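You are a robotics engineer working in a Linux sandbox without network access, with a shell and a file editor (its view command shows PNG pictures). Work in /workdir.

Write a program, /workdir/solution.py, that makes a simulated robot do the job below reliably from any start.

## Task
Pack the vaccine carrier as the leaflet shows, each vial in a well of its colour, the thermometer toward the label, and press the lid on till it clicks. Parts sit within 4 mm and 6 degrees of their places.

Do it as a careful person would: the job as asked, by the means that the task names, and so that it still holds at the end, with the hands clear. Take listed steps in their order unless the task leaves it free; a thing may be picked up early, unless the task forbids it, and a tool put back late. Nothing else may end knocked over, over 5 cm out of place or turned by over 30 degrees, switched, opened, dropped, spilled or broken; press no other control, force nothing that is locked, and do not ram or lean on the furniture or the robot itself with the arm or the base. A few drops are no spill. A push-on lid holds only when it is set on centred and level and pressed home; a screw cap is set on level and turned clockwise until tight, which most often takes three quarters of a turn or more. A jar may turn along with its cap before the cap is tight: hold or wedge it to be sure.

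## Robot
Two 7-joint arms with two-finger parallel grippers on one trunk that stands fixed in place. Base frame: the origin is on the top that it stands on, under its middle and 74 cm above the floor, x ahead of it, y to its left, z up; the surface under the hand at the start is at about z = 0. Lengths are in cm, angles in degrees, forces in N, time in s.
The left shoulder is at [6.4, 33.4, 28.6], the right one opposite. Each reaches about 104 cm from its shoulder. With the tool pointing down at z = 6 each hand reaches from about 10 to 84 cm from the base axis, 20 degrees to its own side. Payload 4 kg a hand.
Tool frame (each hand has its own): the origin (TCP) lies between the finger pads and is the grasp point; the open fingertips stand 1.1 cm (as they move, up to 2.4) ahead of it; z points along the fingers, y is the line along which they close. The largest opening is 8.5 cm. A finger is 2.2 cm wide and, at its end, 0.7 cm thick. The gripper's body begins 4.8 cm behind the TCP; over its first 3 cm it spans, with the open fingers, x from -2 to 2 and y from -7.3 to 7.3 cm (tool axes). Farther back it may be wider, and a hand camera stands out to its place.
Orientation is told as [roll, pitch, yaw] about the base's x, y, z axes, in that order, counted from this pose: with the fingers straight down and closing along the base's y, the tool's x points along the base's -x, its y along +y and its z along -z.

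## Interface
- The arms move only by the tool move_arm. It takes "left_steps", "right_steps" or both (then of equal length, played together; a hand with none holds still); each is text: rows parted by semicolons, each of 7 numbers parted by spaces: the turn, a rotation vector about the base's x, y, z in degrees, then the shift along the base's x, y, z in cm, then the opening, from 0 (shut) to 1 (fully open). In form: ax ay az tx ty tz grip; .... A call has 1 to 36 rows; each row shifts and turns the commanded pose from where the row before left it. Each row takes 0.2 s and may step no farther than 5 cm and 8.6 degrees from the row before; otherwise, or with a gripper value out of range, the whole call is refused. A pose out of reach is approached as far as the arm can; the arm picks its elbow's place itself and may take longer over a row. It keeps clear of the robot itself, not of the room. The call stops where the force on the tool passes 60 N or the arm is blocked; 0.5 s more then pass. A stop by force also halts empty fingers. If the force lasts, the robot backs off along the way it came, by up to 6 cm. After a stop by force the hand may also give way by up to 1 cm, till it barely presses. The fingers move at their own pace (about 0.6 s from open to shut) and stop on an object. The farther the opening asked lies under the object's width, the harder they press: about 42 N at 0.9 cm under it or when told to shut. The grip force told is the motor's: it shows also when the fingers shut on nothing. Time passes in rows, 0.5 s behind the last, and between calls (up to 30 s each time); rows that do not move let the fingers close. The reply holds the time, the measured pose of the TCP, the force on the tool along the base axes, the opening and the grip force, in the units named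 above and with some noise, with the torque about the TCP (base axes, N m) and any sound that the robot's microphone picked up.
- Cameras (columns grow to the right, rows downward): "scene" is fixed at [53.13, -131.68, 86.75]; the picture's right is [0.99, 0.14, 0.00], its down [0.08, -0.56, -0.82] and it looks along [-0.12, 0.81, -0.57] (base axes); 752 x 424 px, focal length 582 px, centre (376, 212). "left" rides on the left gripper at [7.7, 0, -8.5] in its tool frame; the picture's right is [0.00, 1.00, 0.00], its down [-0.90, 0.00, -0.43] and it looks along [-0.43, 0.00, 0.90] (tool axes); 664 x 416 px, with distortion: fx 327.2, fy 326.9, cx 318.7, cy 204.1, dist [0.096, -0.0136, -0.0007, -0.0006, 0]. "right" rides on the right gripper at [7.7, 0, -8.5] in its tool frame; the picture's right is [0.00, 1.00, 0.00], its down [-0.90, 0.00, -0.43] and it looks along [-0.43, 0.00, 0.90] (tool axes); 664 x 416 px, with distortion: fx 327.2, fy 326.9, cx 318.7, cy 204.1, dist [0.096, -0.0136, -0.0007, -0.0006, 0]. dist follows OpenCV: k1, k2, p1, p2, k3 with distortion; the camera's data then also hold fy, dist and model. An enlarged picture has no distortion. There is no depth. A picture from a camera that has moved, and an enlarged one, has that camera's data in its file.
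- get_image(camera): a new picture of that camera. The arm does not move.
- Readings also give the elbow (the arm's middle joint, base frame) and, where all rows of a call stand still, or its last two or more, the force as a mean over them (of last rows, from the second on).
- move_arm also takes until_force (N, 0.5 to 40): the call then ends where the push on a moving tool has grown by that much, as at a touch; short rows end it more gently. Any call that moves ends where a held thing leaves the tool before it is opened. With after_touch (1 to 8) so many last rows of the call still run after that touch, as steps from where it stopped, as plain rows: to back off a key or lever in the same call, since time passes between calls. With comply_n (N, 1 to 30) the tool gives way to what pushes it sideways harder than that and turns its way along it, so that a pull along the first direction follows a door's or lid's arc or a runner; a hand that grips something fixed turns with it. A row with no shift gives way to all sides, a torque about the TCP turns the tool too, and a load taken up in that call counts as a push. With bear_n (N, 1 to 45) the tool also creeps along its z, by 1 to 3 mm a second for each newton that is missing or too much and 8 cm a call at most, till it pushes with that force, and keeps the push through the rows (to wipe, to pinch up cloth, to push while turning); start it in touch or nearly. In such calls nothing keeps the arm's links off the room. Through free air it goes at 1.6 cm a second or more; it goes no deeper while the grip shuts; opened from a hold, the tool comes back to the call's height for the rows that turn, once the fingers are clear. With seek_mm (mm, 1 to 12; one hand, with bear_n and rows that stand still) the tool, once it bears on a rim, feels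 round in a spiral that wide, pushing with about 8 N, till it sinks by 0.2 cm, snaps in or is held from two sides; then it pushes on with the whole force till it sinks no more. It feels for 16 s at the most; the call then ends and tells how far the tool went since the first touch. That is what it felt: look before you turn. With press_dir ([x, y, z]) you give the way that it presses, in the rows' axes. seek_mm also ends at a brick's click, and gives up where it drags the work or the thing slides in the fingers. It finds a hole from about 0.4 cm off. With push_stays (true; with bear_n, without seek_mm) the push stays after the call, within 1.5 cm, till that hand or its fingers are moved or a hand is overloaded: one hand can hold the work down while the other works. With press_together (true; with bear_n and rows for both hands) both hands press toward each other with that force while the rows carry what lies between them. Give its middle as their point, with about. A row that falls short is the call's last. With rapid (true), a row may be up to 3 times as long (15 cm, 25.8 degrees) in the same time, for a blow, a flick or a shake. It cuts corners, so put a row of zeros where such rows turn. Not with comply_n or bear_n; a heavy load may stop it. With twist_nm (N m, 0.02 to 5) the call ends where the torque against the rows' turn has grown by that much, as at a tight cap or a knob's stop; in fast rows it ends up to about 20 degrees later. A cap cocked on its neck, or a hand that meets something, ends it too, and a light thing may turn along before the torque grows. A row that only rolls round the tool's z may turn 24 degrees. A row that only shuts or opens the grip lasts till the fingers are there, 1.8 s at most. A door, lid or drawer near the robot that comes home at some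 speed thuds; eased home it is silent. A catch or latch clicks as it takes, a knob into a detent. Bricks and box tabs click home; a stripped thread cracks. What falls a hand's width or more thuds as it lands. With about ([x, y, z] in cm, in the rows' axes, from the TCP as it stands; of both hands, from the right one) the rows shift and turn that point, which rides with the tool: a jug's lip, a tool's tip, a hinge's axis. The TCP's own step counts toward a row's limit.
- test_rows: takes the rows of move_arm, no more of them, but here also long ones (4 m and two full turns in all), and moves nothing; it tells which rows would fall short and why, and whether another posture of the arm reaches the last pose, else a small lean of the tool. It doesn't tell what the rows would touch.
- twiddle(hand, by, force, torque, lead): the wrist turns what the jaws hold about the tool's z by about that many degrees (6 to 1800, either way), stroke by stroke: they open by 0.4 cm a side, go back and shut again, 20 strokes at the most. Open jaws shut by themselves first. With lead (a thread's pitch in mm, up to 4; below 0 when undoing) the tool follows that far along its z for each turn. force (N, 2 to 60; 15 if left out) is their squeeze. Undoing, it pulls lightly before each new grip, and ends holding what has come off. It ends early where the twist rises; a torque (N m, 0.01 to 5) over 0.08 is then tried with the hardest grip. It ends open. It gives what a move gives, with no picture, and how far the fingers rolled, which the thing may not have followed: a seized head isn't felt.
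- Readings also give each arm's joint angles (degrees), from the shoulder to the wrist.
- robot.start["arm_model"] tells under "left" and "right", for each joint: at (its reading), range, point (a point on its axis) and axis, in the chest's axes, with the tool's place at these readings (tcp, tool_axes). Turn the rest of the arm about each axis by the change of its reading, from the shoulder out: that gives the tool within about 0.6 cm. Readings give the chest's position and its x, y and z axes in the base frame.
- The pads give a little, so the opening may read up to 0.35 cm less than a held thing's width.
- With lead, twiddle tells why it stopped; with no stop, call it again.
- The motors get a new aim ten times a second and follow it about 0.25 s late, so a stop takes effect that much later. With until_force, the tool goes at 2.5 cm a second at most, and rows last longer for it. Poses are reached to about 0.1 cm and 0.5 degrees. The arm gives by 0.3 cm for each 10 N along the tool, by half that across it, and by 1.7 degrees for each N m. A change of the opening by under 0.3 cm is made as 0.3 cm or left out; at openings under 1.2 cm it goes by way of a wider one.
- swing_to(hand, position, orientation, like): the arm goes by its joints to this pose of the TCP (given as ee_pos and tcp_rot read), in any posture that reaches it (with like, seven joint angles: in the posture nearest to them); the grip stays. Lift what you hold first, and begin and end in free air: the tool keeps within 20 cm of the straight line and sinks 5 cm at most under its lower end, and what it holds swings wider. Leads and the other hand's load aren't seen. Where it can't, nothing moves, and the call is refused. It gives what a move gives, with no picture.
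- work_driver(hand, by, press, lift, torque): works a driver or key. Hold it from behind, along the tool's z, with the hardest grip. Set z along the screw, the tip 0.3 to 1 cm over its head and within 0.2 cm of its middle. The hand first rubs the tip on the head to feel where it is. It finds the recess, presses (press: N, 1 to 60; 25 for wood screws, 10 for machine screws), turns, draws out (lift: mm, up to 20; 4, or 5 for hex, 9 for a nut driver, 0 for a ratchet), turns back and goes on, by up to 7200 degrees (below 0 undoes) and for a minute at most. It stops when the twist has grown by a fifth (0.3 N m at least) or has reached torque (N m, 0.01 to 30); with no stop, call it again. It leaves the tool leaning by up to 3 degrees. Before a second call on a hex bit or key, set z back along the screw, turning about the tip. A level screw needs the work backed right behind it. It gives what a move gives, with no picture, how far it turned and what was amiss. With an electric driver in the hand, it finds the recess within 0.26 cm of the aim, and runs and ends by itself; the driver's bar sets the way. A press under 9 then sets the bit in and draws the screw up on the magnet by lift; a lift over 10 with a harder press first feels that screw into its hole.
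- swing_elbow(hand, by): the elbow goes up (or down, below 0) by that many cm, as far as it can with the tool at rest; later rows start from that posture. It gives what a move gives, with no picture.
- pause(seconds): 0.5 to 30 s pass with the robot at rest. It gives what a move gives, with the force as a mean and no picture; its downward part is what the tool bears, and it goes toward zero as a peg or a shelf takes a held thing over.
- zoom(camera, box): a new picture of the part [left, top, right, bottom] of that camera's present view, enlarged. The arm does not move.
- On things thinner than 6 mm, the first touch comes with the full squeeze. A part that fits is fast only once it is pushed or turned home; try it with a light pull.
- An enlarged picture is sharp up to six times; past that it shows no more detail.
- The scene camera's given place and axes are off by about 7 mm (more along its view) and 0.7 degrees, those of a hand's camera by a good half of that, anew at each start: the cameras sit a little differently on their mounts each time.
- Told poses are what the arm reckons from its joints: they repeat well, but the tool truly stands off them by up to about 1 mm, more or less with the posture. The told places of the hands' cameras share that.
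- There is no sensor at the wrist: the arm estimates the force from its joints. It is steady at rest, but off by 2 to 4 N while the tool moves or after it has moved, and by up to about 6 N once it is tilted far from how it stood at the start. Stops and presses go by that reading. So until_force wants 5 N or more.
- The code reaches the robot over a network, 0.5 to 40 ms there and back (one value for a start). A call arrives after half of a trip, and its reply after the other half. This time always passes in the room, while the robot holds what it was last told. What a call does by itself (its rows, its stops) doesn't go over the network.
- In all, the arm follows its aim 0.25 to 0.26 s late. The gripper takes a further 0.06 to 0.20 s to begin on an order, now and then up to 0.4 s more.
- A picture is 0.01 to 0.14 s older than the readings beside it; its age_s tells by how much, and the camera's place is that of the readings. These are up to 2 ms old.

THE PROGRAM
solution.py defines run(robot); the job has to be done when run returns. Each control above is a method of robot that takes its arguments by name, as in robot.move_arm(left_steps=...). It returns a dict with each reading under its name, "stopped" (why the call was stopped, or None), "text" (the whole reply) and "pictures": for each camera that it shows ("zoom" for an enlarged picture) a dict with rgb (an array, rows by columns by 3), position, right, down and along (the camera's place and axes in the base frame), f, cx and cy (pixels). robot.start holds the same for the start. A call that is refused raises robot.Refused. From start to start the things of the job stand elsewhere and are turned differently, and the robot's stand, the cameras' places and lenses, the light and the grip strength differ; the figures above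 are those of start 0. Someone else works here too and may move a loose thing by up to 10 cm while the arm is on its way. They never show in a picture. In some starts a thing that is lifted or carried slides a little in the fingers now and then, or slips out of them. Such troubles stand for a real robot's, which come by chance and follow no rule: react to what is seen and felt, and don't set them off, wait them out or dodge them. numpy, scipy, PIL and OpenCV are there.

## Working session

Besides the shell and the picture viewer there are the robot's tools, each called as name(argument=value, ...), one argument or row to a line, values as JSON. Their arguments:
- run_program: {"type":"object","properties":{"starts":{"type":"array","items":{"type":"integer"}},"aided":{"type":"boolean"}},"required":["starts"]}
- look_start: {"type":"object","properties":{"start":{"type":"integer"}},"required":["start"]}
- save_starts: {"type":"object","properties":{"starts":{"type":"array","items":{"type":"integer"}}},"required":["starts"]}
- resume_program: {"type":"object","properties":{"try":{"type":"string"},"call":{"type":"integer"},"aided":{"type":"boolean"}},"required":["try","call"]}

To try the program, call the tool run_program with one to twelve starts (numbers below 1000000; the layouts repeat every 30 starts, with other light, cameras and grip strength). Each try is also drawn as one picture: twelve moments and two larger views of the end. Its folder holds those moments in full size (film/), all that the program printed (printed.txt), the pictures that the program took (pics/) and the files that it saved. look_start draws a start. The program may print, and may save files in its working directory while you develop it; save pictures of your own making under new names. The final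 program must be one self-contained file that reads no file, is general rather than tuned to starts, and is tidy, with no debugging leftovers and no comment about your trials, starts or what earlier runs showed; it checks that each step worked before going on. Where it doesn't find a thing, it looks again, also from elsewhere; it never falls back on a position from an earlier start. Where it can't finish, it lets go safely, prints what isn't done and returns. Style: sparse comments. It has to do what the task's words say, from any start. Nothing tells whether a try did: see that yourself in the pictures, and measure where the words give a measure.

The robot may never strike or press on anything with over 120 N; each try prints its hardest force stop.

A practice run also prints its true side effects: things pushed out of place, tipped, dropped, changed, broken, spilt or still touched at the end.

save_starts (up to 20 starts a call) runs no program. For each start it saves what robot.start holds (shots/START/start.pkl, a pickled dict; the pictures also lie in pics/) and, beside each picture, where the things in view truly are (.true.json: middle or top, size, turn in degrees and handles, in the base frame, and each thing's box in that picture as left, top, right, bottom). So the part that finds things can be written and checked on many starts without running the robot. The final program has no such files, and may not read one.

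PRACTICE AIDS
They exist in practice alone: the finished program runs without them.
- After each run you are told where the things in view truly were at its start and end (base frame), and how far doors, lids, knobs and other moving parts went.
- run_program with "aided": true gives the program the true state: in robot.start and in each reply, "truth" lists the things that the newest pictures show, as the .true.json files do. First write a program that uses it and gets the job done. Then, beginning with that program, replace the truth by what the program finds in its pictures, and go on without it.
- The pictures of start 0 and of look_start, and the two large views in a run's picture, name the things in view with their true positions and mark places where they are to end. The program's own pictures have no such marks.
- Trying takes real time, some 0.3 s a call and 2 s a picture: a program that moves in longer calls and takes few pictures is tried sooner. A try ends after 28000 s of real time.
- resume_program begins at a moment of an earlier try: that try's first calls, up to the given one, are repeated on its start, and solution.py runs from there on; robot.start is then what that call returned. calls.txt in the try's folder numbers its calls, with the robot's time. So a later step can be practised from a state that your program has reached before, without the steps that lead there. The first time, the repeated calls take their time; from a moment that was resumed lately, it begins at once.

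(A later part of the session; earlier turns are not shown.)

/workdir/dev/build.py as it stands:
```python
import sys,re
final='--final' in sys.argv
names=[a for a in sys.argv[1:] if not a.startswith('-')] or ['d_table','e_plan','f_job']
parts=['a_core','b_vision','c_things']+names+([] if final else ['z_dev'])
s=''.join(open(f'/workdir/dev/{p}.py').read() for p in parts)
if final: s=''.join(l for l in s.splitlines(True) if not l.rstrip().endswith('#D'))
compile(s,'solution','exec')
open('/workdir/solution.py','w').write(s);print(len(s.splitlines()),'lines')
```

```bash
cd /workdir/dev && cat d_table.py e_plan.py
```

```text
# ---------------------------------------------------------------- the table

WORKSPACE = (35.0, -12.0, 0.0), 50.0
SURROUNDINGS = 60.0


def find(kind, views, solids, wanted, around):
    """The best-supported places around this pose at which things of the kind stand free of the solids."""
    shapes = [s for s in kind.shapes if s.colour != 'light']
    guesses = likely_places(shapes, views, around[:3, 3], SURROUNDINGS, range(0, kind.period, 15 if kind.period <= 15 else 10), 30)
    guesses = [T for T in guesses if spread(T, around) < SURROUNDINGS and clearance(carry(T, kind.skin), solids, 0) > -1.5][:wanted + 4]
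    fits = [Thing(kind, T).fit(views, solids, (3, 3, 0.4, 0, 0, 20), reaches=(2.0, 1.5, *REACHES)) for T in guesses]
    found = []
    for best in sorted(fits, key=lambda f: -f.agreed.sum() / (f.seen.sum() + 30)):
        witnesses = ((best.agreed >= 8) & (best.agreed >= best.seen / 2)).sum()
        taken = [*solids, *(s for thing in found for s in thing.solids)]
        if (len(found) < wanted and witnesses >= 2 and best.support > 0.42 and abs(best.pose[2, 3]) < 1
                and clearance(carry(best.pose, kind.skin), taken, 0) > -0.45):
            found.append(Thing(kind, best.pose))
            log('   found', kind.name, best.pose[:3, 3], best.support, witnesses)  #D
        elif best.support > 0.35 and clearance(carry(best.pose, kind.skin), taken, 0) > -0.45: log('   passed over', kind.name, best.pose[:3, 3], best.support, witnesses)  #D
    return found


def leaflet_in(points):
    """The landmarks on the one steep plane that rises above the things, and a block behind them."""
    high = points[(points[:, 2] > 12) & (points[:, 2] < 40)]
    if len(high) < 12:
        return np.zeros((0, 3)), []
    a, b, c = high[np.random.default_rng(0).integers(len(high), size=(3, 400))]
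    normals = unit(np.cross(b - a, c - a))
    near = np.abs(high @ normals.T - (a * normals).sum(1)) < 0.4
    steep = (np.abs(normals[:, 2]) > 0.15) & (np.abs(normals[:, 2]) < 0.8)
    face = high[near[:, (near.sum(0) * steep).argmax()]]
    face = face[(np.linalg.norm(face[:, None] - face, axis=2) < 6).sum(1) > 3]
    if len(face) < 10:
        return np.zeros((0, 3)), []
    normal = np.linalg.svd(face - face.mean(0), full_matrices=False)[2][2]
    normal *= np.sign(normal[2])
    frame = shift(*face.mean(0)) @ turn(z=heading(normal)) @ turn(y=np.degrees(np.arccos(normal[2])))
    up, along, _ = carry(inv(frame), face).T
    head, foot = up.min() - 2.5, frame[2, 3] / -frame[2, 0]
    # The end nearer to the robot is the one that is seen well.
    middle = along.min() + 21.2 if frame[:2, 1] @ frame[:2, 3] > 0 else along.max() - 21.2
    return face, [block(foot - head, 46, -3, 0, (foot + head) / 2, middle).moved(frame)]


def redness(pose, views, solids):
    """How red the wall on the -y side of a carrier at this pose looks where it can be seen."""
    wall = carry(pose, [[x, -10.6, z] for x in np.linspace(-6, 6, 13) for z in np.linspace(2.5, 6.5, 9)])
    seen = [0.0]
    for view in views:
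        shown = view.shows(wall, solids)
        if unit(view.eye - wall.mean(0)) @ pose[:3, 1] < -0.12 and shown.mean() > 0.4:
            seen.append(sample(view.paint['red'], view.project(wall[shown])[None]).mean())
    return max(seen)


class Table:
    """What is known of the things and of what stands around them."""

    def __init__(self, arms):
        self.fixtures = MAST + [b for arm in arms for b in arm.base]
        self.landmarks = np.array([arm.shoulder for arm in arms])
        self.leaflet, self.packed, self.loose, self.vacated, self.fence = [], [], [], [], None

    def solids(self, *without):
        return self.fixtures + self.leaflet + [s for t in self.packed + self.loose if t not in without for s in t.solids]

    def holder(self, kind):
        return next(t for t in self.packed if t.kind is kind)

    def place_of(self, seat):
        return self.holder(seat.holder).pose @ seat.pose

    def move_carrier(self, pose):
        change = pose @ inv(self.holder(carrier).pose)
        for thing in self.packed:
            thing.pose = change @ thing.pose

    def track_carrier(self, views, in_hand=()):
        pose = self.holder(carrier).pose
        shapes = [s.moved(inv(pose)) for thing in self.packed for s in thing.solids]
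        best = fit(shapes, pose, views, (1, 1, 0, 0, 0, 5), self.solids(*self.packed) + list(in_hand), reaches=REACHES[1:])
        log('   carrier', (inv(pose) @ best.pose)[:2, 3], rotvec(inv(pose) @ best.pose)[2], best.support, best.agreed)  #D
        if best.support < 0.4:
            return False
        self.move_carrier(best.pose)
        return True

    def take_stock(self, views):
        """Finds the loose things anew and returns the kinds of which some were not found."""
        if not self.leaflet:
            face, self.leaflet = leaflet_in(landmarks(views))
            self.landmarks = np.vstack([self.landmarks, face])
        self.loose, missing = [], []
        for kind in (lid, ice_pack, insert, foam, thermometer, vaccine, diluent):
            wanted = kind.count - sum(t.kind is kind for t in self.packed)
            found = find(kind, views, self.solids(), wanted, self.holder(carrier).pose) if wanted else []
            self.loose += found
            if len(found) < wanted:
                missing.append(kind)
        self.landmarks = np.vstack([self.landmarks, *(t.pose[:3, 3] for t in self.loose + self.packed)])
        self.fence = ConvexHull(self.landmarks[:, :2]).equations
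        return missing

    def overreach(self, points):
        """How far these points stand out of the area that is known to be free of walls."""
        if self.fence is None:
            return 0.0
        return max(0.0, (points[:, :2] @ self.fence[:, :2].T + self.fence[:, 2]).max() - 7)


# ---------------------------------------------------------------- planning

CRUISE = 24.0
FINGER_ROOM = 1.6
SNUG = -0.25                # the hand's model is a little larger than the hand


@dataclass
class Plan:
    merit: float
    arm: Arm
    thing: Thing
    grip: Grip
    grasp: np.ndarray
    seat: Seat = None
    in_seat: np.ndarray = None


def entry(T):
    """Where the hand begins its way down to this pose: straight above it, unless it leans far."""
    return at_height(T @ shift(z=-15 * (tilt_of(T @ DOWN) > 28)), CRUISE)


def ease(table, arms, T, opening, obstacles, least):
    """For each arm that can come down to this pose, how comfortably it does so."""
    poses = [T, shift(z=3) @ T, shift(z=6) @ T, *straight(shift(z=6) @ T, entry(T), 9)]
    slack = {arm: min(arm.slack(poses[0]), arm.slack(poses[-1])) for arm in arms}
    if max(slack.values()) < 2:
        return {}
    room = 2.5
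    for pose in poses:
        room = clearance(carry(pose, hand_points(opening)), obstacles, room)
        if room < least:
            return {}
    hand = carry(T, hand_points(opening))
    merit = -2.0 / (room - least + 0.3) + 0.3 * clearance(hand, table.leaflet, 5.0) - 0.25 * table.overreach(hand)
    return {arm: merit + 0.08 * min(s, 18) for arm, s in slack.items() if s >= 2 and hand[:, 2].min() > 1}


def plans(table, arms, things, seats):
    """The ways to bring one of the things to one of the seats, best first. A plan without a seat
    only takes a thing out of a tight spot, so that it can be gripped anew."""
    ways = []
    for kind in dict.fromkeys(thing.kind for thing in things):
        for rank, grip in enumerate(kind.grips):
            grasps, puts = {facing: kind.grasp(grip, facing) for facing in range(0, 360, kind.facing)}, []
            for seat, (facing, G) in itertools.product([s for s in seats if s.kind is kind], grasps.items()):
                eases = ease(table, arms, shift(z=grip.short) @ table.place_of(seat) @ G, kind.width, table.solids(), SNUG)
                puts += [(seat, facing, arm, 0.5 * (merit - grip.short) - 0.2 * rank) for arm, merit in eases.items()]
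            for thing, (facing, G) in itertools.product([t for t in things if t.kind is kind], grasps.items()):
                for arm, merit in ease(table, arms, thing.pose @ G, kind.width + FINGER_ROOM, table.solids(thing), 0.0).items():
                    merit += 3.0 * (arm.side == 'right')
                    ways += [Plan(merit + more, arm, thing, grip, G, seat, turn(z=final - facing))
                             for seat, final, by, more in puts if by is arm and (final - facing) % kind.period == 0]
                    if table.vacated and not thing.regripped:
                        ways.append(Plan(merit - 5.0 - 0.1 * rank, arm, thing, grip, G))
    return sorted(ways, key=lambda plan: -plan.merit)


def resting_place(table, arm, thing, in_hand):
    """The roomiest pose, among the places that things have left, at which the held thing can be set down."""
    def comfort(pose):
        room = clearance(carry(pose, thing.kind.skin), table.solids(), 10.0)
        eases = ease(table, [arm], pose @ inv(in_hand), thing.kind.width + 1, table.solids(), 0.0)
        return eases[arm] + 0.4 * room if eases and room > 1 else -np.inf

    others = [spot @ turn(z=a) for spot in table.vacated for a in range(0, 360, 30) if thing.kind is not lid]
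    return max([thing.pose, *others], key=comfort)


def way(table, arm, A, B, points):
    """The path from A to B that best keeps the points, given in the tool's frame, clear; None if none does."""
    obstacles = table.solids()

    def strain(path):
        room = min(clearance(carry(T, points), obstacles, 2.5) for T in path)
        return (np.inf if room < least else 2.5 - room + 0.4 * max(0, 2 - min(arm.slack(T) for T in path))
                + 0.3 * max(table.overreach(carry(T, points)) for T in path))

    def options():
        direct = arm.route(A, B)
        yield direct
        yield from (arm.route(A, B, turning) for turning in ((0.5, 1), (0, 0.5)))
        middle, aside = direct[len(direct) // 2], unit(np.cross(B[:3, 3] - A[:3, 3], [0, 0, 1]))
        for up, out in ((0, 12), (0, -12), (14, 0), (14, 12), (14, -12)):
            via = shift(*(out * aside + [0, 0, up])) @ middle
            yield arm.route(A, via) + arm.route(via, B)
        for hub in (carry(thing.pose, [0, 0, 30]) for thing in table.packed[:1]):
            first, second = (shift(*(hub - T[:3, 3])) @ T for T in (A, B))
            yield arm.route(A, first) + arm.route(first, second) + arm.route(second, B)

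    least = min(0.5, *(clearance(carry(T, points), obstacles) - 0.3 for T in (A, B)))
    unavoidable, tried = strain([A, B]), []
    for path in options():
        tried.append((strain(path) + 0.1 * len(tried), path))
        if tried[-1][0] < unavoidable + 0.1 * len(tried) + 0.1:
            break
    cost, path = min(tried, key=lambda option: option[0])
    log('   way', len(tried), unavoidable, [round(float(t[0]), 1) for t in tried]) if cost > 1.2 else 0  #D
    return path if cost < unavoidable + 4 else None


def vantage(table, arm, point, distance, bearing, lean):
    """A pose from which the hand's camera looks at the point, from near this bearing, or None."""
    for offset in (0, 15, -15, 30, -30, 45, -45):
        T = shift(*point) @ tool(bearing + 180 + offset, lean) @ shift(*-carry(arm.lens, [0, 0, distance]))
        if arm.slack(T) > 4 and clearance(carry(T, hand_points(FULL_OPENING)), table.solids()) > 3:
            return T
    return None
```

```bash
cd /workdir/dev && cat f_job.py z_dev.py
```

```text
# ---------------------------------------------------------------- the job

REST_BEARING = {'left': -55, 'right': -10}
SWEEPS = {'right': ((25, 10), (-15, 12), (-15, 34), (10, 42), (35, 36), (65, 26), (65, 5)),
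          'left': ((-55, 10), (-75, 25), (-45, 30), (-30, 5))}
NUDGES = ((0, 0), (0, 0), (0.12, 0), (-0.12, 0), (0, 0.12), (0, -0.12))


class Job:
    def __init__(self, robot):
        self.arm, self.idle = Arm(robot, 'right'), Arm(robot, 'left')
        self.table = Table([self.arm, self.idle])
        self.open_seats = [list(step) for step in STEPS]
        self.held, self.in_hand, self.setbacks = None, None, 0

    def must(self, stopped=None):
        """Raises a setback if the held thing is gone or the move was stopped."""
        if self.held and (self.arm.dropped or self.arm.width < self.held.kind.width - 0.6):
            name, self.held = self.held.kind.name, None
            log('   dropped at', self.arm.pose[:3, 3], self.arm.heard[-300:].split('heard')[1:])  #D
            raise Setback(f'the {name} slipped out of the fingers')
        if stopped:
            raise Setback(f'the {self.arm.side} arm was stopped: {stopped}')

    def travel(self, T):
        arm = self.arm
        points = hand_points(arm.opening)
        if self.held:
            points = np.vstack([points, carry(self.in_hand, self.held.kind.skin)])
        path = way(self.table, arm, arm.pose, T, points)
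        self.must(arm.follow(path) if path else 'there is no free way')

    def withdraw(self):
        """Leaves for cruising height by the way that the hand came."""
        pose = self.arm.pose
        if pose[2, 3] < CRUISE - 0.5:
            up = at_height(pose, min(pose[2, 3] + 6, CRUISE))
            self.must(self.arm.follow(straight(pose, up, 2.0) + straight(up, entry(pose), 3.0)))

    def get_ready(self):
        for arm in (self.arm, self.idle):
            home = arm.polar(REST_BEARING[arm.side], 34, 42, 100 if arm.sign * arm.joints[6] < 0 else 260)
            arm.line(at_height(arm.pose, 42))
            arm.line(shift(*(home[:3, 3] - arm.pose[:3, 3])) @ arm.pose)
            self.must(arm.swing(home))
        self.arm, self.idle = self.idle, self.arm
        self.change_arms(wake=False)

    def change_arms(self, wake=True):
        """Folds the working arm up out of the way and takes the other one."""
        self.withdraw()
        self.travel(self.arm.polar(REST_BEARING[self.arm.side], 36, 36))
        self.must(self.arm.swing(self.arm.polar(REST_BEARING[self.arm.side], 18, 63, 180, 80)))
        self.arm, self.idle = self.idle, self.arm
        if wake:
            self.must(self.arm.swing(self.arm.polar(REST_BEARING[self.arm.side], 36, 36)))
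            if not self.arm.calibrated:
                self.study_carrier([])

    def views_from(self, poses):
        self.arm.opening = FULL_OPENING
        views = []
        for T in poses:
            self.travel(T)
            views.append(self.arm.look())
        return views

    def views_of(self, point, distance, bearings, lean):
        poses = [vantage(self.table, self.arm, point, distance, bearing, lean) for bearing in bearings]
        return self.views_from(sorted((T for T in poses if T is not None), key=lambda T: self.arm.posture(T)[4]))

    def sweep(self, turned=0):
        return self.views_from([self.arm.polar(bearing + turned, 28, 40, 180, outward - abs(turned) / 2)
                                for bearing, outward in SWEEPS[self.arm.side]])

    def study_carrier(self, views):
        """Looks at the carrier from all sides, which also calibrates the hand's camera."""
        table, arm = self.table, self.arm
        pose = table.holder(carrier).pose
        top, away = carry(pose, [0, 0, 9]), heading(pose[:3, 3] - arm.shoulder)
        views = views + self.views_of(top, 44, heading(pose[:3, 0]) + np.arange(0, 360, 90), -10)
        views += self.views_of(top, 27, (away + 90, away - 90), 10)
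        shapes = [s.moved(inv(pose)) for thing in table.packed for s in thing.solids]
        best = calibrate(arm, shapes, pose, views, table.solids(*table.packed))
        log('calibrated', arm.side, best.pose[:3, 3], best.support, arm.mount[:3, 3], rotvec(arm.mount))  #D
        if best.support < 0.4:
            raise Setback('the carrier is not where it seemed to be')
        arm.calibrated = True
        table.move_carrier(best.pose)
        return views

    def find_carrier(self, views):
        table = self.table
        places = likely_places(CARRIER, views, *WORKSPACE, range(0, 90, 6), 3)
        if not places:
            raise Setback('the carrier is not to be seen')
        pose = max((fit(CARRIER, T, views, STANDING, reaches=(2.0, *REACHES)) for T in places), key=lambda f: f.agreed.sum()).pose
        if table.packed:
            old = table.holder(carrier).pose
            table.move_carrier(min((pose @ turn(z=a) for a in range(0, 360, 90)), key=lambda T: apart(T, old)[1]))
            return self.study_carrier(views)
        table.packed = [Thing(carrier, pose)]
        try:
            views = self.study_carrier(views)
            sides = [table.holder(carrier).pose @ turn(z=a) for a in range(0, 360, 90)]
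            reds = [redness(side, views, table.solids()) for side in sides]
            log('label', np.array(reds))  #D
            if max(reds) < 0.06:
                raise Setback("the carrier's label is not to be seen")
        except Setback:
            table.packed = []
            raise
        table.move_carrier(sides[np.argmax(reds)])
        return views

    def survey(self):
        """Finds the carrier and everything that is still to be packed."""
        table = self.table
        self.withdraw()
        if self.arm.side == 'left':
            self.change_arms()
        table.loose, views = [], self.sweep()
        if not (table.packed and table.track_carrier(views)):
            views = self.find_carrier(views)
        if table.take_stock(views):
            views += self.sweep(turned=-15)
            if table.take_stock(views):
                self.change_arms()
                table.take_stock(views + self.sweep())
        log('stock', [(t.kind.name, *t.pose[:3, 3].round(1).tolist()) for t in table.loose], len(table.leaflet))  #D

    def feasible(self, plan):
        arm, table, thing = self.arm, self.table, plan.thing
        arm.opening = thing.kind.width + FINGER_ROOM
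        points, pick = hand_points(arm.opening), thing.pose @ plan.grasp
        legs = [way(table, arm, arm.pose, entry(pick), points), [pick]]
        if plan.seat:
            put = shift(z=plan.grip.short) @ table.place_of(plan.seat) @ plan.in_seat @ plan.grasp
            points = np.vstack([points, carry(inv(plan.grasp), thing.kind.skin)])
            legs += [[entry(pick)], way(table, arm, entry(pick), entry(put), points), [put]]
        return all(legs) and arm.reaches([T for leg in legs for T in leg[::-4][::-1]])

    def choose(self, seats):
        """The best plan that the arm can carry out."""
        table = self.table
        things = [t for t in table.loose if t.kind in {seat.kind for seat in seats}]
        if not things:
            raise Setback(f'no {seats[0].kind.name} is to be seen')
        ways = plans(table, [self.arm, self.idle], things, seats)
        for side in dict.fromkeys(plan.arm.side for plan in ways):
            if side != self.arm.side:
                self.change_arms()
            for plan in [plan for plan in ways if plan.arm is self.arm][:25]:
                if self.feasible(plan):
                    log('== plan', plan.thing.kind.name, plan.thing.pose[:3, 3], side, plan.merit, ways.index(plan), 'lean', plan.grip.lean, plan.grip.aside, '' if plan.seat else 'STAGE')  #D
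                    return plan
        raise Setback(f'the {things[0].kind.name} cannot be reached')

    def sight(self, thing):
        """Checks that the thing and its neighbours still stand where they stood, and refines its pose."""
        table, view = self.table, self.arm.look()
        best = thing.fit([view], table.solids(thing), reaches=REACHES[1:])
        gap, angle = apart(best.pose, thing.pose)
        log('   sight', gap, angle, best.support, best.seen, err(thing.kind, best.pose))  #D
        if best.support < 0.4 or gap > 1.2 or angle > 10:
            raise Setback(f'the {thing.kind.name} has been moved')
        thing.pose = best.pose
        for other in table.loose:
            if other is not thing and spread(other.pose, thing.pose) < 25 and not self.setbacks:
                best = other.fit([view], table.solids(other), reaches=REACHES[1:])
                log('   neighbour', other.kind.name, best.support, best.seen) if best.support < .3 and best.seen[0] > 12 else 0  #D
                if best.seen[0] > 20 and best.support < 0.1:
                    raise Setback(f'the {other.kind.name} has been moved')

    def pick(self, plan):
        arm, table, thing, kind = self.arm, self.table, plan.thing, plan.thing.kind
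        arm.opening = kind.width + FINGER_ROOM
        self.travel(entry(thing.pose @ plan.grasp))
        self.sight(thing)
        above = shift(z=kind.height - plan.grasp[2, 3] + 4.5)
        self.must(arm.line(above @ thing.pose @ plan.grasp, until_force=10))
        self.sight(thing)
        self.must(arm.settle(above @ thing.pose @ plan.grasp))
        self.must(arm.line(thing.pose @ plan.grasp, step=0.5, until_force=8))
        self.must(arm.settle(thing.pose @ plan.grasp, gap=0.08))
        self.must(arm.set_fingers(kind.shut_to))
        log('   grip', arm.width, arm.squeeze)  #D
        if abs(arm.width - kind.width) > 0.45:
            raise Setback(f'the fingers did not close on the {kind.name}')
        shapes = self.gripped_shapes(kind, inv(plan.grasp))
        # Held by its handle, the lid shows no edge that tells its place along the handle.
        doubt = (0.5 * (kind is not lid), 0.5, 0, 0, 0, 5 * (kind.period > 15))
        best = fit(shapes, thing.pose, [arm.look()], doubt, table.solids(thing), reaches=REACHES[1:])
        log('   gripped', (inv(thing.pose @ plan.grasp) @ best.pose @ plan.grasp)[:3, 3], best.support, best.seen, err(kind, best.pose))  #D
        if best.support < 0.3:
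            raise Setback(f'the {kind.name} does not sit well in the fingers')
        table.loose.remove(thing)
        thing.pose = best.pose
        self.held, self.in_hand = thing, inv(arm.pose) @ best.pose
        self.withdraw()

    def gripped_shapes(self, kind, in_hand):
        """Foam narrows along the line on which the fingers close."""
        if kind is not foam:
            return kind.shapes
        scale = 1 + np.abs(in_hand[1, :3]) * (min(self.arm.width + 0.06, kind.width) / kind.width - 1)
        return [replace(s, half=tuple(s.half * scale)) for s in kind.shapes]

    def align(self, plan, loosely):
        """Measures the held thing and its seat in one picture, and returns the tool's pose that unites them."""
        arm, table, thing = self.arm, self.table, self.held
        view, shapes = arm.look(), self.gripped_shapes(thing.kind, self.in_hand)
        pads = arm.pose @ shift(z=tip_depth(arm.width) - 0.8)
        frame = shift(*pads[:3, 3]) @ turn(z=yaw_of(pads))
        spin = 10 if thing.kind is insert else 0.3 * (thing.kind.period > 15)
        doubt = (0.4, 0.2, 1.0, 0.5, 4, spin) if loosely else (0.08, 0.3 if thing.kind is foam else 0.08, 1.0, 0.2, 0.7, spin)
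        free = np.array([thing.kind is not lid, 1, 1, 1, 1, 1])
        best = fit(shapes, arm.pose @ self.in_hand, [view], free * doubt, table.solids(), frame, REACHES[1:])
        if best.support < 0.55:
            wider = fit(shapes, arm.pose @ self.in_hand, [view], free * (0.6, 0.3, 1.5, 2, 10, 2 * spin), table.solids(), frame)
            best = wider if wider.support > best.support + 0.1 else best
        d = inv(frame) @ best.pose @ inv(arm.pose @ self.in_hand) @ frame; log('   in hand', d[:3, 3], rotvec(d), best.support, best.seen, 'w', arm.width, err(thing.kind, best.pose))  #D
        if best.support < 0.3:
            raise Setback(f'the {thing.kind.name} has shifted in the fingers')
        self.in_hand = inv(arm.pose) @ best.pose
        if thing.kind is not lid and not table.track_carrier([view], placed(shapes, best.pose)):
            raise Setback('the carrier has been moved')
        if plan.seat.holder is insert:
            holder = table.holder(insert)
            wells = holder.fit([view], table.solids(holder) + placed(shapes, best.pose), (0.1, 0.1, 0, 0, 0, 1), reaches=REACHES[3:])
            log('   wells', (inv(holder.pose) @ wells.pose)[:2, 3], rotvec(inv(holder.pose) @ wells.pose)[2], wells.support, wells.seen)  #D
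            holder.pose = wells.pose
        return table.place_of(plan.seat) @ plan.in_seat @ inv(self.in_hand)

    def lower(self, goal, beyond, enough):
        """Feels its way down to `beyond` below the goal and tells whether it came within `enough` of it."""
        arm = self.arm
        for force in (6, 9):
            start = at_height(goal, arm.pose[2, 3])
            near = at_height(goal, min(start[2, 3], goal[2, 3] + 2.6))
            arm.follow(straight(start, near, 0.4) + straight(near, shift(z=-beyond) @ goal, 0.18), until_force=force)
            log('   lower', force, arm.pose[2, 3] - goal[2, 3], (arm.pose[:2, 3] - goal[:2, 3]), arm.force, 'w', arm.width)  #D
            self.must()
            if arm.pose[2, 3] - goal[2, 3] < enough:
                return True
        return False

    def put(self, plan):
        arm, table, thing, seat = self.arm, self.table, self.held, plan.seat
        goal = table.place_of(seat) @ plan.in_seat @ inv(self.in_hand)
        self.travel(entry(goal))
        lift = shift(z=(14.2 if thing.kind is lid else 12.8) - table.place_of(seat)[2, 3])
        for attempt, nudge in enumerate(NUDGES):
            self.must(arm.line(lift @ goal, step=2.0) or arm.settle(lift @ goal, gap=0.1))
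            goal = shift(*(table.place_of(seat)[:3, :2] @ nudge)) @ self.align(plan, attempt > 0)
            self.must(arm.settle(lift @ goal, gap=0.025, angle=0.15))
            beyond = 0.15 if thing.kind is foam else 0.8
            if plan.grip.short:
                beyond = min(beyond, goal[2, 3] - (table.place_of(seat) @ plan.grasp)[2, 3] - plan.grip.short)
            if self.lower(goal, max(beyond, -1.15), 1.35 if plan.grip.short else 0.7):
                break
        else:
            raise Setback(f'the {thing.kind.name} does not go into its place')
        if thing.kind is lid:
            self.press_lid()
        thing.pose = table.place_of(seat) @ plan.in_seat
        self.let_go()

    def set_aside(self):
        thing = self.held
        self.withdraw()
        pose = resting_place(self.table, self.arm, thing, self.in_hand)
        log('   aside', pose[:3, 3])  #D
        self.travel(entry(pose @ inv(self.in_hand)))
        self.must(self.arm.line(shift(z=6) @ pose @ inv(self.in_hand), step=2.0))
        if not self.lower(pose @ inv(self.in_hand), 1.5, 1.5):
            raise Setback(f'the {thing.kind.name} cannot be set down')
        thing.pose, thing.regripped = pose, True
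        self.table.loose.append(thing)
        self.let_go()

    def press_lid(self):
        arm = self.arm
        arm.heard = ''
        for force in (32, 40):
            arm.line(shift(z=-2.2) @ arm.pose, step=0.1, until_force=force)
            log('   press', force, arm.pose[:3, 3], arm.force, 'snap' in arm.heard)  #D
            if 'heard: snap' in arm.heard:
                return
        raise Setback('the lid did not click')

    def let_go(self):
        kind, self.held = self.held.kind, None
        self.arm.set_fingers(kind.width + (1.4 if kind in (foam, lid) else 0.6))
        self.must(self.arm.line(self.arm.pose @ shift(z=-3), step=1.0))
        self.withdraw()

    def sits_well(self, thing, seat):
        arm, table = self.arm, self.table
        arm.set_fingers(FULL_OPENING)
        view = arm.look()
        if thing.kind is not lid:
            table.track_carrier([view], thing.solids)
        best = thing.fit([view], table.solids(), (1, 1, 0, 0, 0, 10), reaches=REACHES[1:])
        off = inv(table.place_of(seat)) @ best.pose
        gap, angle = np.linalg.norm(off[:2, 3]), abs(wrap(heading(off[:3, 0]), thing.kind.period)) * (thing.kind.period > 15)
        log('   inspect', off[:2, 3], angle, best.support, best.seen, 'TRUE', err(thing.kind, table.place_of(seat)))  #D
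        if best.support < 0.35:
            raise Setback(f'the {thing.kind.name} is not to be seen in its place')
        thing.pose = best.pose
        return thing.kind is not insert or (gap < 0.28 and angle < 3.5)

    def pack(self, plan):
        table, thing = self.table, plan.thing
        place = shift(*thing.pose[:2, 3])
        for last in (False, False, True):
            self.pick(plan)
            self.put(plan)
            if self.sits_well(thing, plan.seat) or last:
                break
            table.loose.append(thing)
        table.packed.append(thing)
        # Ice packs may have stood in a rack.
        if thing.kind is not ice_pack:
            table.vacated.append(place)

    def free_the_hand(self):
        if self.held:
            self.set_aside()
        elif self.arm.opening < self.arm.width - 0.05 or self.arm.opening < 1.6:
            self.arm.set_fingers(self.arm.width + FINGER_ROOM)
        self.withdraw()

    def work(self):
        self.get_ready()
        for seats in self.open_seats:
            surveyed = bool(self.table.loose)
            while seats:
                try:
                    if not surveyed:
                        self.free_the_hand()
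                        self.survey()
                        surveyed = True
                    plan = self.choose(seats)
                    if plan.seat:
                        self.pack(plan)
                        seats.remove(plan.seat)
                        self.setbacks = 0
                    else:
                        self.pick(plan)
                        self.set_aside()
                except (Setback, self.arm.robot.Refused) as setback:
                    print(f'Setback: {setback}.')
                    log('SETBACK', setback); self.arm.look()  #D
                    self.setbacks, surveyed = self.setbacks + 1, False
                    if self.setbacks > 2:
                        raise


def run(robot):
    job = Job(robot)
    try:
        job.work()
        print('The carrier is packed and its lid has clicked shut.')
    except (Setback, robot.Refused):
        print('Giving up. Not packed:', ', '.join(seat.kind.name for seats in job.open_seats for seat in seats))
        with suppress(Setback, robot.Refused):
            job.free_the_hand()


import pickle, time, traceback, sys
LOG = []
TRUTH = {}
def log(*a):
    with open('log.txt', 'a') as f:
        print(*[np.round(x, 2).tolist() if isinstance(x, np.ndarray) else round(float(x), 2) if isinstance(x, float) else x for x in a], file=f)
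def err(kind, pose):
    ts = [t for t in LOG[-1]['truth'] or [] if kind.name in t['name'] and 'rack' not in t['name']]
    if not ts: return ''
    c = carry(pose, [0, 0, kind.height / 2]); t = min(ts, key=lambda t: np.linalg.norm(c - t['centre']))
    return 'e' + str((c - t['centre']).round(2).tolist() + [round(float(wrap(heading(pose[:3, 0]) - t['yaw'], kind.period)), 1)] * (kind.period > 15)).replace(' ', '')
def _look(self):
    reply = self.robot.get_image(camera=self.side)
    pic = dict(reply['pictures'][self.side]); pic['rgb'] = None
    tag = sys._getframe(1).f_code.co_name
    LOG.append(dict(tag=tag, cam=self.side, pic=pic, png=cv2.imencode('.png', reply['pictures'][self.side]['rgb'])[1], truth=reply.get('truth'), pose=self.pose.copy(), width=self.width, lens=self.lens, mount=self.mount.copy(), table=self.table_colour))
    log('  #%d' % (len(LOG) - 1), tag, 'cpu', time.process_time())
    v = View(reply['pictures'][self.side], self); v.truth = reply.get('truth'); v.entry = LOG[-1]
    return v
Arm.look = _look
_run = run
def run(robot):
    try: _run(robot)
    except Exception:
        log(traceback.format_exc()); raise
    finally: pickle.dump(LOG, open('log.pkl', 'wb'))
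```

```bash
cd /workdir/dev && cat t_base.py t_exp8.py h.py sm.py sl.py v1.py t9.py t16.py; ls ../runs
```

```text
def begin(robot):
    global a,R
    R=robot
    robot.start.setdefault('arm_model',{s:{'point':[[0,0,0],[6.4,y,0.05]]} for s,y in(('left',33.4),('right',-33.4))})
    robot.start.update(robot.pause(seconds=0.5))
    robot.start['pictures']=robot.get_image(camera='right')['pictures']
    a=Arm(robot,'right');a.opening=a.width
    return a
def tr(name='ice pack',near=None,cam='scene'):
    near=a.pose if near is None else near
    ts=[t for t in R.get_image(camera=cam)['truth'] if t['name']==name and (name!='ice pack' or t['centre'][1]<-35)]
    if not ts: return None
    return min(ts,key=lambda t:spread(shift(*t['centre']),near))
def rep(tag,name='ice pack'):
    t=tr(name);log(tag,a.pose[:3,3],'w',a.width,a.squeeze,'F',a.force,'|',*((t['centre'],t['yaw'],t['tilt'],t['foot_top_z']) if t else ()))
    return t
def flat(t): return shift(*t['centre'][:2])@turn(z=t['yaw'])
def go(T):
    a.line(at_height(a.pose,max(16,a.pose[2,3])));s=a.follow(a.route(a.pose,at_height(T,16)));s=s or a.line(shift(z=3)@T,step=2) or a.line(T,step=.5,until_force=8)
    if s: log('go',s)
def tips(P,w): return P@shift(z=-tip_depth(w))
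def best(*Ts): return max(Ts,key=a.slack)
def slide(P,Q):
    a.set_fingers(7.6)
    G=max((turn(z=k)@shift(z=2.8)@tool(0)@shift(z=-tip_depth(7.6)) for k in (90,270)),key=lambda G:min(a.slack(P@G),a.slack(Q@G)))
    go(shift(z=.5)@P@G);D=shift(z=-.7)
    path=straight(a.pose,D@P@G,.3)+straight(D@P@G,D@Q@G,1.5,6)+straight(D@Q@G,shift(z=4)@Q@G,1)
    s=a.follow(path)
    if s: log('slide',s)
def play(path,start,**k):
    return a.note(R.move_arm(**a.rows(path,start),**k))

def raising(E,yaw,h=1.0,most=55,down=.9):
    r=.53;p1=np.degrees(np.arcsin((2.8-h)/8.5))
    def hand(th,ph,down,lead,u=-9.5,z=h):
        A=carry(shift(-r+r*np.radians(th)+lead,0,r-down)@turn(y=th),[u+r,0,z-r])
        return E@shift(*A)@turn(y=min(th-ph,most))@shift(8.5/2)@tool(yaw)@shift(z=-tip_depth(8.5))
    s0=8.5*np.cos(np.radians(3));s1=8.5*np.cos(np.radians(p1));z0=2.8-8.5*np.sin(np.radians(3))
    E=E@shift(.25)
    start=[hand(0,3,-.2,x,z=z0) for x in(-.9,-.6,-.3,0)]
    press=[hand(0,3,down*k,.3*down*k,z=z0) for k in(0,.5,1)]
    wedge=[hand(0,3+(p1-3)*k,down,.3*down,-9.5+(s0-s1)*k,z0+(h-z0)*k) for k in(.33,.66,1)]
    lift=[hand(th,p1,np.interp(th,[0,40,62,94],[down,down,.35,.3]),np.interp(th,[0,6,40,62],[.3*down,.3*down+.5,.3*down+.5,.4]),-9.5+(s0-s1)) for th in np.linspace(0,94,25)[1:]]
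    return start,press+wedge+lift

def run(robot):
    a=begin(robot);a.line(shift(z=6)@a.pose)
    for x,y,yaw_,h,most in VARIANTS:
        Q=shift(x,y)@turn(z=yaw_-90)
        t=tr()
        if t['tilt']<5:
            P=flat(t);a.set_fingers(4.5);G=max((shift(z=8.0)@tool(k) for k in(0,180)),key=lambda G:a.slack(P@G));go(P@G);a.set_fingers(0)
            a.line(shift(z=4)@a.pose);T=best(*(shift(x,y,.6)@turn(z=yaw_)@shift(4)@turn(y=-25)@turn(z=k)@G for k in(90,270)))
            a.follow(a.route(a.pose,shift(z=3)@T));a.line(T);a.set_fingers(8.5);a.line(shift(z=8)@T);t=tr()
        for k in range(3):
            P=flat(t);P=min((P,P@turn(z=180)),key=lambda X:apart(X,Q)[1])
            if apart(P,Q)[1]<15 and apart(P,Q)[0]<3: break
            slide(P,Q);t=tr()
        E=P@shift(0,4.75,0)@turn(z=90)
        yaw=max((90,-90),key=lambda y:min(a.slack(T) for T in raising(E,y,h,most)[1]))
        start,path=raising(E,yaw,h,most);a.set_fingers(8.5);go(start[0]);a.follow(start);a.settle(start[-1])
        s=play(path,a.pose);f=a.force@E[:3,:3];t0=tr()
        up=shift(z=1.2)@path[-1];play(straight(path[-1],up,.4)+straight(up,up@shift(z=-5),1.5)+straight(up@shift(z=-5),shift(z=8)@up@shift(z=-5),2),path[-1]);t=tr()
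        log((x,y,yaw_,h,most),'slack',min(a.slack(T) for T in path),s,f.round(1),t0['tilt'],carry(inv(E),t0['centre']),'->',t['tilt'],carry(inv(E),t['centre']))
VARIANTS=[(54,-48,215,1.0,55),(54,-46,225,1.4,50),(46,-44,240,1.0,50),(62,-44,220,1.0,45)]
import os,pickle,types
log=lambda *a:None
for f in('a_core','b_vision','c_things','d_table','e_plan'): exec(compile(open(f'/workdir/dev/{f}.py').read(),f,'exec'))
from mont import mont
def load(run): return pickle.load(open(f'/workdir/runs/{run}/log.pkl','rb'))
def tpose(t): return shift(*t['centre'][:2],t['foot_top_z'][0])@turn(z=t['yaw'])
class FakeArm:
    def __init__(s,table): s.mount=np.eye(4);s.calibrated=True;s.table_colour=table
    def view(s,e):
        if 'pose' not in e:
            r=e['read'];T=shift(*r[e['cam']+'_ee_pos']);T[:3,:3]=Rotation.from_euler('xyz',r[e['cam']+'_tcp_rot'],degrees=True).as_matrix();e['pose']=T@DOWN;e['width']=r[e['cam']+'_grip_width']
        s.lens=e.get('lens',getattr(s,'lens',inv(e['pose'])@camera_pose(e['pic'])))
        if 'png' in e: e['pic']['rgb']=cv2.imdecode(e['png'],1)
        s.pose=e['pose'];s.width=e['width'];v=View(e['pic'],s);v.e=e;return v
def fake(L,cam='right'):
    a=FakeArm(np.median([np.median(e['pic']['rgb'][:240].reshape(-1,3),0) for e in L if e['cam']==cam and e['tag'] in('survey','carrier')],0).astype(np.float32));return a
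def draw(v,shapes,solids=(),zoom=1,reach=.1,crop=None):
    im=v.raw[...,::-1].copy();m=v.clear<.5;im[m]=im[m]//2+np.array([60,0,60],np.uint8)
    im=cv2.resize(im,None,fx=zoom,fy=zoom,interpolation=cv2.INTER_CUBIC)
    E=v.edges(shapes,solids,reach)
    if len(E):
        uv=(v.project(E[:,:3])+.5)*zoom
        for p,ok,g in zip(uv,agreeing(E),E[:,6]): cv2.circle(im,(int(p[0]),int(p[1])),1,(0,255,0) if ok else (0,0,255) if np.isnan(g) else (0,255,255),-1)
        if crop:
            c=((uv.min(0)+uv.max(0))/2).astype(int);h=int(max((uv.max(0)-uv.min(0)).max()/2+10,crop/2))
            im=cv2.resize(cv2.getRectSubPix(im,(2*h,2*h),(float(c[0]),float(c[1]))),(crop,crop),interpolation=cv2.INTER_AREA)
    elif crop: im=cv2.resize(im,(crop,crop))
    return im
SH={'ice pack':PACK,'vial insert':INSERT,'vaccine vial':vial('red'),'diluent vial':vial('green'),'thermometer':THERMOMETER,'foam pad':FOAM,'carrier lid':LID,'vaccine carrier':CARRIER}
# summary of logs: sm.py NNN
import sys,glob,re
for d in sorted(glob.glob(f'/workdir/runs/{sys.argv[1]}_*'),key=lambda d:int(d.split('start')[-1])):
    L=open(d+'/log.txt').read().splitlines();out=[];cur='';n=0;last=''
    for l in L:
        if l.startswith('  #'): last=l.split()[0]
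        if l.startswith('== plan'):
            cur=l[8:13].strip();n=0
            if ' left ' in l or 'STAGE' in l: out.append(cur+(':L' if ' left ' in l else '')+(':stage' if 'STAGE' in l else ''))
        if l.startswith('   in hand'):
            n+=1
            if n>1: out.append(f'{cur}:retry{last}')
        if l.startswith('SETBACK'): out.append(f'[{l[8:70]} {last}]')
        if l.startswith('   dropped'): out.append(l[3:70])
        if l.startswith('Traceback'): out.append('CRASH '+L[-2])
        if l.startswith('   press') and ('False' in l): out.append('nosnap')
        m=re.search(r'TRUE e\[(.*)\]',l)
        if m:
            v=[float(x) for x in m[1].split(',')]
            if (v[0]**2+v[1]**2)**.5>.3 or abs(v[2])>.25 or (len(v)>3 and abs(v[3])>3): out.append(f'{cur}:OFF{v}')
    print(d.split('start')[-1],' '.join(out))
import sys,glob,re
for d in sorted(glob.glob(f'/workdir/runs/{sys.argv[1]}_*'),key=lambda d:int(d.split('start')[-1])):
    out=[];sq=''
    for l in open(d+'/log.txt'):
        if l.startswith('== plan'): out.append(' '+l[8:10]);first=True
        if l.startswith('   grip '):
            w,f=l.split()[1:3]
            if out[-1]==' ic': sq=f
            if out[-1]==' fo': out.append(f'({w},{f})')
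        m=re.match(r'   in hand \[(.*?)\] \[(.*?)\]',l)
        if m:
            p=[float(x) for x in m[1].split(',')];r=[float(x) for x in m[2].split(',')]
            if max(map(abs,p))>.25 or max(map(abs,r))>1.5: out.append(f'<{p[0]:.1f},{p[1]:.1f},{p[2]:.1f}|{r[1]:.0f},{r[2]:.0f}>')
        if l.startswith('   dropped'): out.append('DROP')
    print(d.split('start')[-1],sq,''.join(out)[:330])
# usage: v1.py run kindname tags... : overlay of the true pose
from h import *
import sys
run,name=sys.argv[1:3];L=load(run);ids=[int(a) for a in sys.argv[3:]]
ims=[]
for i in ids:
    e=L[i];a=FakeArm(e['table']);a.mount=e['mount'];v=a.view(e)
    ts=[t for t in e['truth'] if name in t['name']]
    shapes=[s for t in ts for s in placed(SH[t['name']],tpose(t))]
    im=draw(v,shapes,zoom=2,crop=500);cv2.putText(im,f"{i} {e['tag']}",(5,20),0,.6,(0,255,255),2);ims.append(im)
    print(i,e['tag'],[(t['centre'],t['size'],t['yaw'],t['foot_top_z']) for t in ts],e['width'])
mont(ims,3,'m1.png',1)
from lay2 import *
import sys,time
KN={'ice pack':ice_pack,'vial insert':insert,'vaccine vial':vaccine,'diluent vial':diluent,'thermometer':thermometer,'foam pad':foam,'carrier lid':lid}
def world(s):
    st=layout(s);S=pickle.load(open(f'/workdir/shots/{s}/start.pkl','rb'));R=types.SimpleNamespace(start=S);arms=[Arm(R,'right'),Arm(R,'left')];tb=Table(arms)
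    C=tpose([t for t in st if t['name']=='vaccine carrier'][0]);tb.packed=[Thing(carrier,C)]
    tb.loose=[Thing(KN[t['name']],tpose(t)) for t in st if t['name'] in KN]
    lf=[tpose(t) for t in st if t['name']=='leaflet'];lf=lf[0] if lf else C@shift(32,29)@turn(z=-6)
    F=lf@shift(y=-9.6)@turn(x=-28);tb.leaflet=[block(44.6,3,0,32,y=1.5).moved(F)]
    tb.landmarks=np.vstack([tb.landmarks,carry(F,[[-20,0,29],[10,0,29]]),*(t.pose[:3,3] for t in tb.loose)]);tb.fence=ConvexHull(tb.landmarks[:,:2]).equations
    return tb,arms,C
if __name__=='__main__':
  for s in (map(int,sys.argv[1:]) if sys.argv[1:] else range(30)):
    tb,arms,C=world(s);arms=arms[:int(os.environ.get('ARMS',2))];out=[];t0=time.time();wall=99;at={a:a.polar(-55 if a.side=='left' else -10,36,36) for a in arms}
    for step in STEPS:
        seats=list(step);n=0
        while seats:
            things=[t for t in tb.loose if t.kind in {x.kind for x in seats}]
            if not things:
                for x in seats: tb.packed.append(Thing(x.kind,tb.place_of(x)))
                break
            W=plans(tb,arms,things,seats)
            if not W:
                out.append(f'NONE {things[0].kind.name} {things[0].pose[:2,3]}')
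                for x in seats: tb.packed.append(Thing(x.kind,tb.place_of(x)))
                break
            p=W[0];k=p.thing.kind;a=p.arm;tb.loose.remove(p.thing);p.goal=tb.place_of(p.seat)@p.in_seat if p.seat else resting_place(tb,a,p.thing,inv(p.grasp));tb.loose.append(p.thing);old=shift(*p.thing.pose[:2,3]);P,Q=p.thing.pose@p.grasp,shift(z=p.grip.short)@p.goal@p.grasp
            room=clearance(carry(P,hand_points(k.width+1.6)),tb.solids(p.thing));sl=min(a.slack(P),a.slack(Q))
            pts=hand_points(k.width+1.6);w1=way(tb,a,at[a],entry(P),pts);tb.loose.remove(p.thing)
            pts2=np.vstack([pts,carry(inv(p.grasp),k.skin)]);w2=way(tb,a,entry(P),entry(Q),pts2);at[a]=entry(Q)
            if w1 is None or w2 is None: out.append(f'NOWAY {w1 is None} {w2 is None}');w1=w1 or [P];w2=w2 or [P]
            tr=min([clearance(carry(T,pts),tb.solids()) for T in w1]+[clearance(carry(T,pts2),tb.solids()) for T in w2]);ws=min(a.slack(T) for T in w1+w2)
            wall=min(wall,44-max([carry(inv(C)@T,pts)[:,1].max() for T in w1]+[carry(inv(C)@T,pts2)[:,1].max() for T in w2]))
            if a.side=='left' or room<1 or tr<1.5 or ws<0 or p.grip.aside or abs(p.grip.lean)>28 or not p.seat: out.append(f"{k.name[:4]}:{a.side[0]} l{p.grip.lean} a{p.grip.aside:.0f} r{room:.1f} s{sl:.0f} t{tr:.1f} w{ws:.0f}"+('' if p.seat else f' STAGE{p.goal[:2,3].round()}'))
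            elif k.period==15: out.append(f'{p.grip.lean:.0f}')
            p.thing.pose=p.goal
            if p.seat: seats.remove(p.seat);tb.packed.append(p.thing);tb.vacated+=[old]*(k is not ice_pack)
            else: tb.loose.append(p.thing);p.thing.regripped=True
    print(s,f'{time.time()-t0:.0f}s wall {wall:.1f} |',' | '.join(out),flush=True)
from h import *
exec(open('t_exp8.py').read().split('def run')[0])
class A(Arm):
    def __init__(s): s.shoulder=np.array([6.4,-33.4,28.6]);s.sign=1
a=A()
for most in(45,55):
  print(most,'rel',*[f'{d:4d}' for d in range(0,360,20)])
  for R in(25,35,45,55,65,75,85):
    row=[]
    for d in range(0,360,20):
        E=shift(6.4+R,-33.4)@turn(z=d)@shift(4.75)
        row.append(max(min(a.slack(T) for T in raising(E,y,1.0,most)[1][::4]+raising(E,y,1.0,most)[1][-1:]) for y in(90,-90)))
    print('R',R,' ',*[f'{x:4.0f}' for x in row])
002_start1
004_start3
005_start3
006_start3
007_start3
008_start3
009_start3
010_start0
010_start1
010_start2
010_start4
010_start5
010_start6
010_start7
010_start8
011_start4
012_start4
013_start0
013_start11
013_start12
013_start18
013_start20
013_start21
013_start22
013_start27
013_start3
013_start7
014_start20
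015_start0
015_start11
015_start12
015_start18
015_start20
015_start22
015_start27
015_start3
015_start7
016_start4
017_start4
018_start0
019_start1
019_start10
019_start16
019_start18
019_start19
019_start21
019_start24
019_start3
019_start5
019_start7
019_start8
019_start9
020_start3
021_start3
022_start3
023_start3
024_start3
025_start3
026_start3
027_start3
028_start3
029_start3
030_start3
031_start3
032_start3
033_start3
034_start3
035_start3
036_start3
```

```bash
cd /workdir/dev && python3 build.py && for d in ../runs/019_*; do echo == $d; grep -E "SETBACK|dropped" $d/log.txt | cut -c1-150; tail -1 $d/printed.txt | cut -c1-150; done
```

```text
1341 lines
== ../runs/019_start1
   dropped at [31.3, -17.94, 14.58] []
SETBACK the foam pad slipped out of the fingers
SETBACK no foam pad is to be seen
SETBACK no foam pad is to be seen
Giving up. Not packed: foam pad, lid
== ../runs/019_start10
   dropped at [39.75, -53.02, 20.08] [': thud\nstopped in row 7 (right hand): the held thing left the tool; the commanded pose is now the measured one
SETBACK the foam pad slipped out of the fingers
SETBACK the foam pad has been moved
   dropped at [45.42, -55.92, 8.51] []
SETBACK the foam pad slipped out of the fingers
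Giving up. Not packed: foam pad, lid
== ../runs/019_start16
SETBACK the vaccine vial is not to be seen in its place
SETBACK the vaccine vial does not go into its place
SETBACK the vaccine vial does not go into its place
Giving up. Not packed: vaccine vial, vaccine vial, diluent vial, diluent vial, thermometer, foam pad, lid
== ../runs/019_start18
The carrier is packed and its lid has clicked shut.
== ../runs/019_start19
   dropped at [59.24, 3.62, 23.41] []
SETBACK the ice pack slipped out of the fingers
SETBACK no ice pack is to be seen
SETBACK no ice pack is to be seen
SETBACK no ice pack is to be seen
Giving up. Not packed: ice pack, vial insert, vaccine vial, vaccine vial, diluent vial, diluent vial, thermometer, foam pad, lid
== ../runs/019_start21
SETBACK the lid has been moved
The carrier is packed and its lid has clicked shut.
== ../runs/019_start24
   dropped at [36.43, -22.81, 21.89] []
SETBACK the ice pack slipped out of the fingers
SETBACK the ice pack does not go into its place
SETBACK the ice pack does not go into its place
SETBACK the ice pack does not go into its place
SETBACK the ice pack does not go into its place
Giving up. Not packed: ice pack, ice pack, ice pack, vial insert, vaccine vial, vaccine vial, diluent vial, diluent vial, thermometer, foam pad, lid
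== ../runs/019_start3
   dropped at [67.74, -38.99, 24.09] [': thud\nstopped in row 6 (right hand): the held thing left the tool; the commanded pose is now the measured one
SETBACK the ice pack slipped out of the fingers
   dropped at [62.5, -29.02, 19.85] []
SETBACK the ice pack slipped out of the fingers
SETBACK no ice pack is to be seen
SETBACK no ice pack is to be seen
SETBACK no ice pack is to be seen
Giving up. Not packed: ice pack, vial insert, vaccine vial, vaccine vial, diluent vial, diluent vial, thermometer, foam pad, lid
== ../runs/019_start5
   dropped at [47.5, 1.89, 19.6] []
SETBACK the ice pack slipped out of the fingers
SETBACK the foam pad has been moved
   dropped at [47.26, -32.64, 8.15] []
SETBACK the foam pad slipped out of the fingers
The carrier is packed and its lid has clicked shut.
== ../runs/019_start7
SETBACK the diluent vial cannot be reached
SETBACK the right arm was stopped: fell short
SETBACK the right arm was stopped: fell short
Giving up. Not packed: diluent vial, thermometer, foam pad, lid
== ../runs/019_start8
SETBACK the foam pad is not to be seen in its place
SETBACK no foam pad is to be seen
SETBACK no foam pad is to be seen
Giving up. Not packed: foam pad, lid
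== ../runs/019_start9
SETBACK the foam pad has been moved
The carrier is packed and its lid has clicked shut.
```

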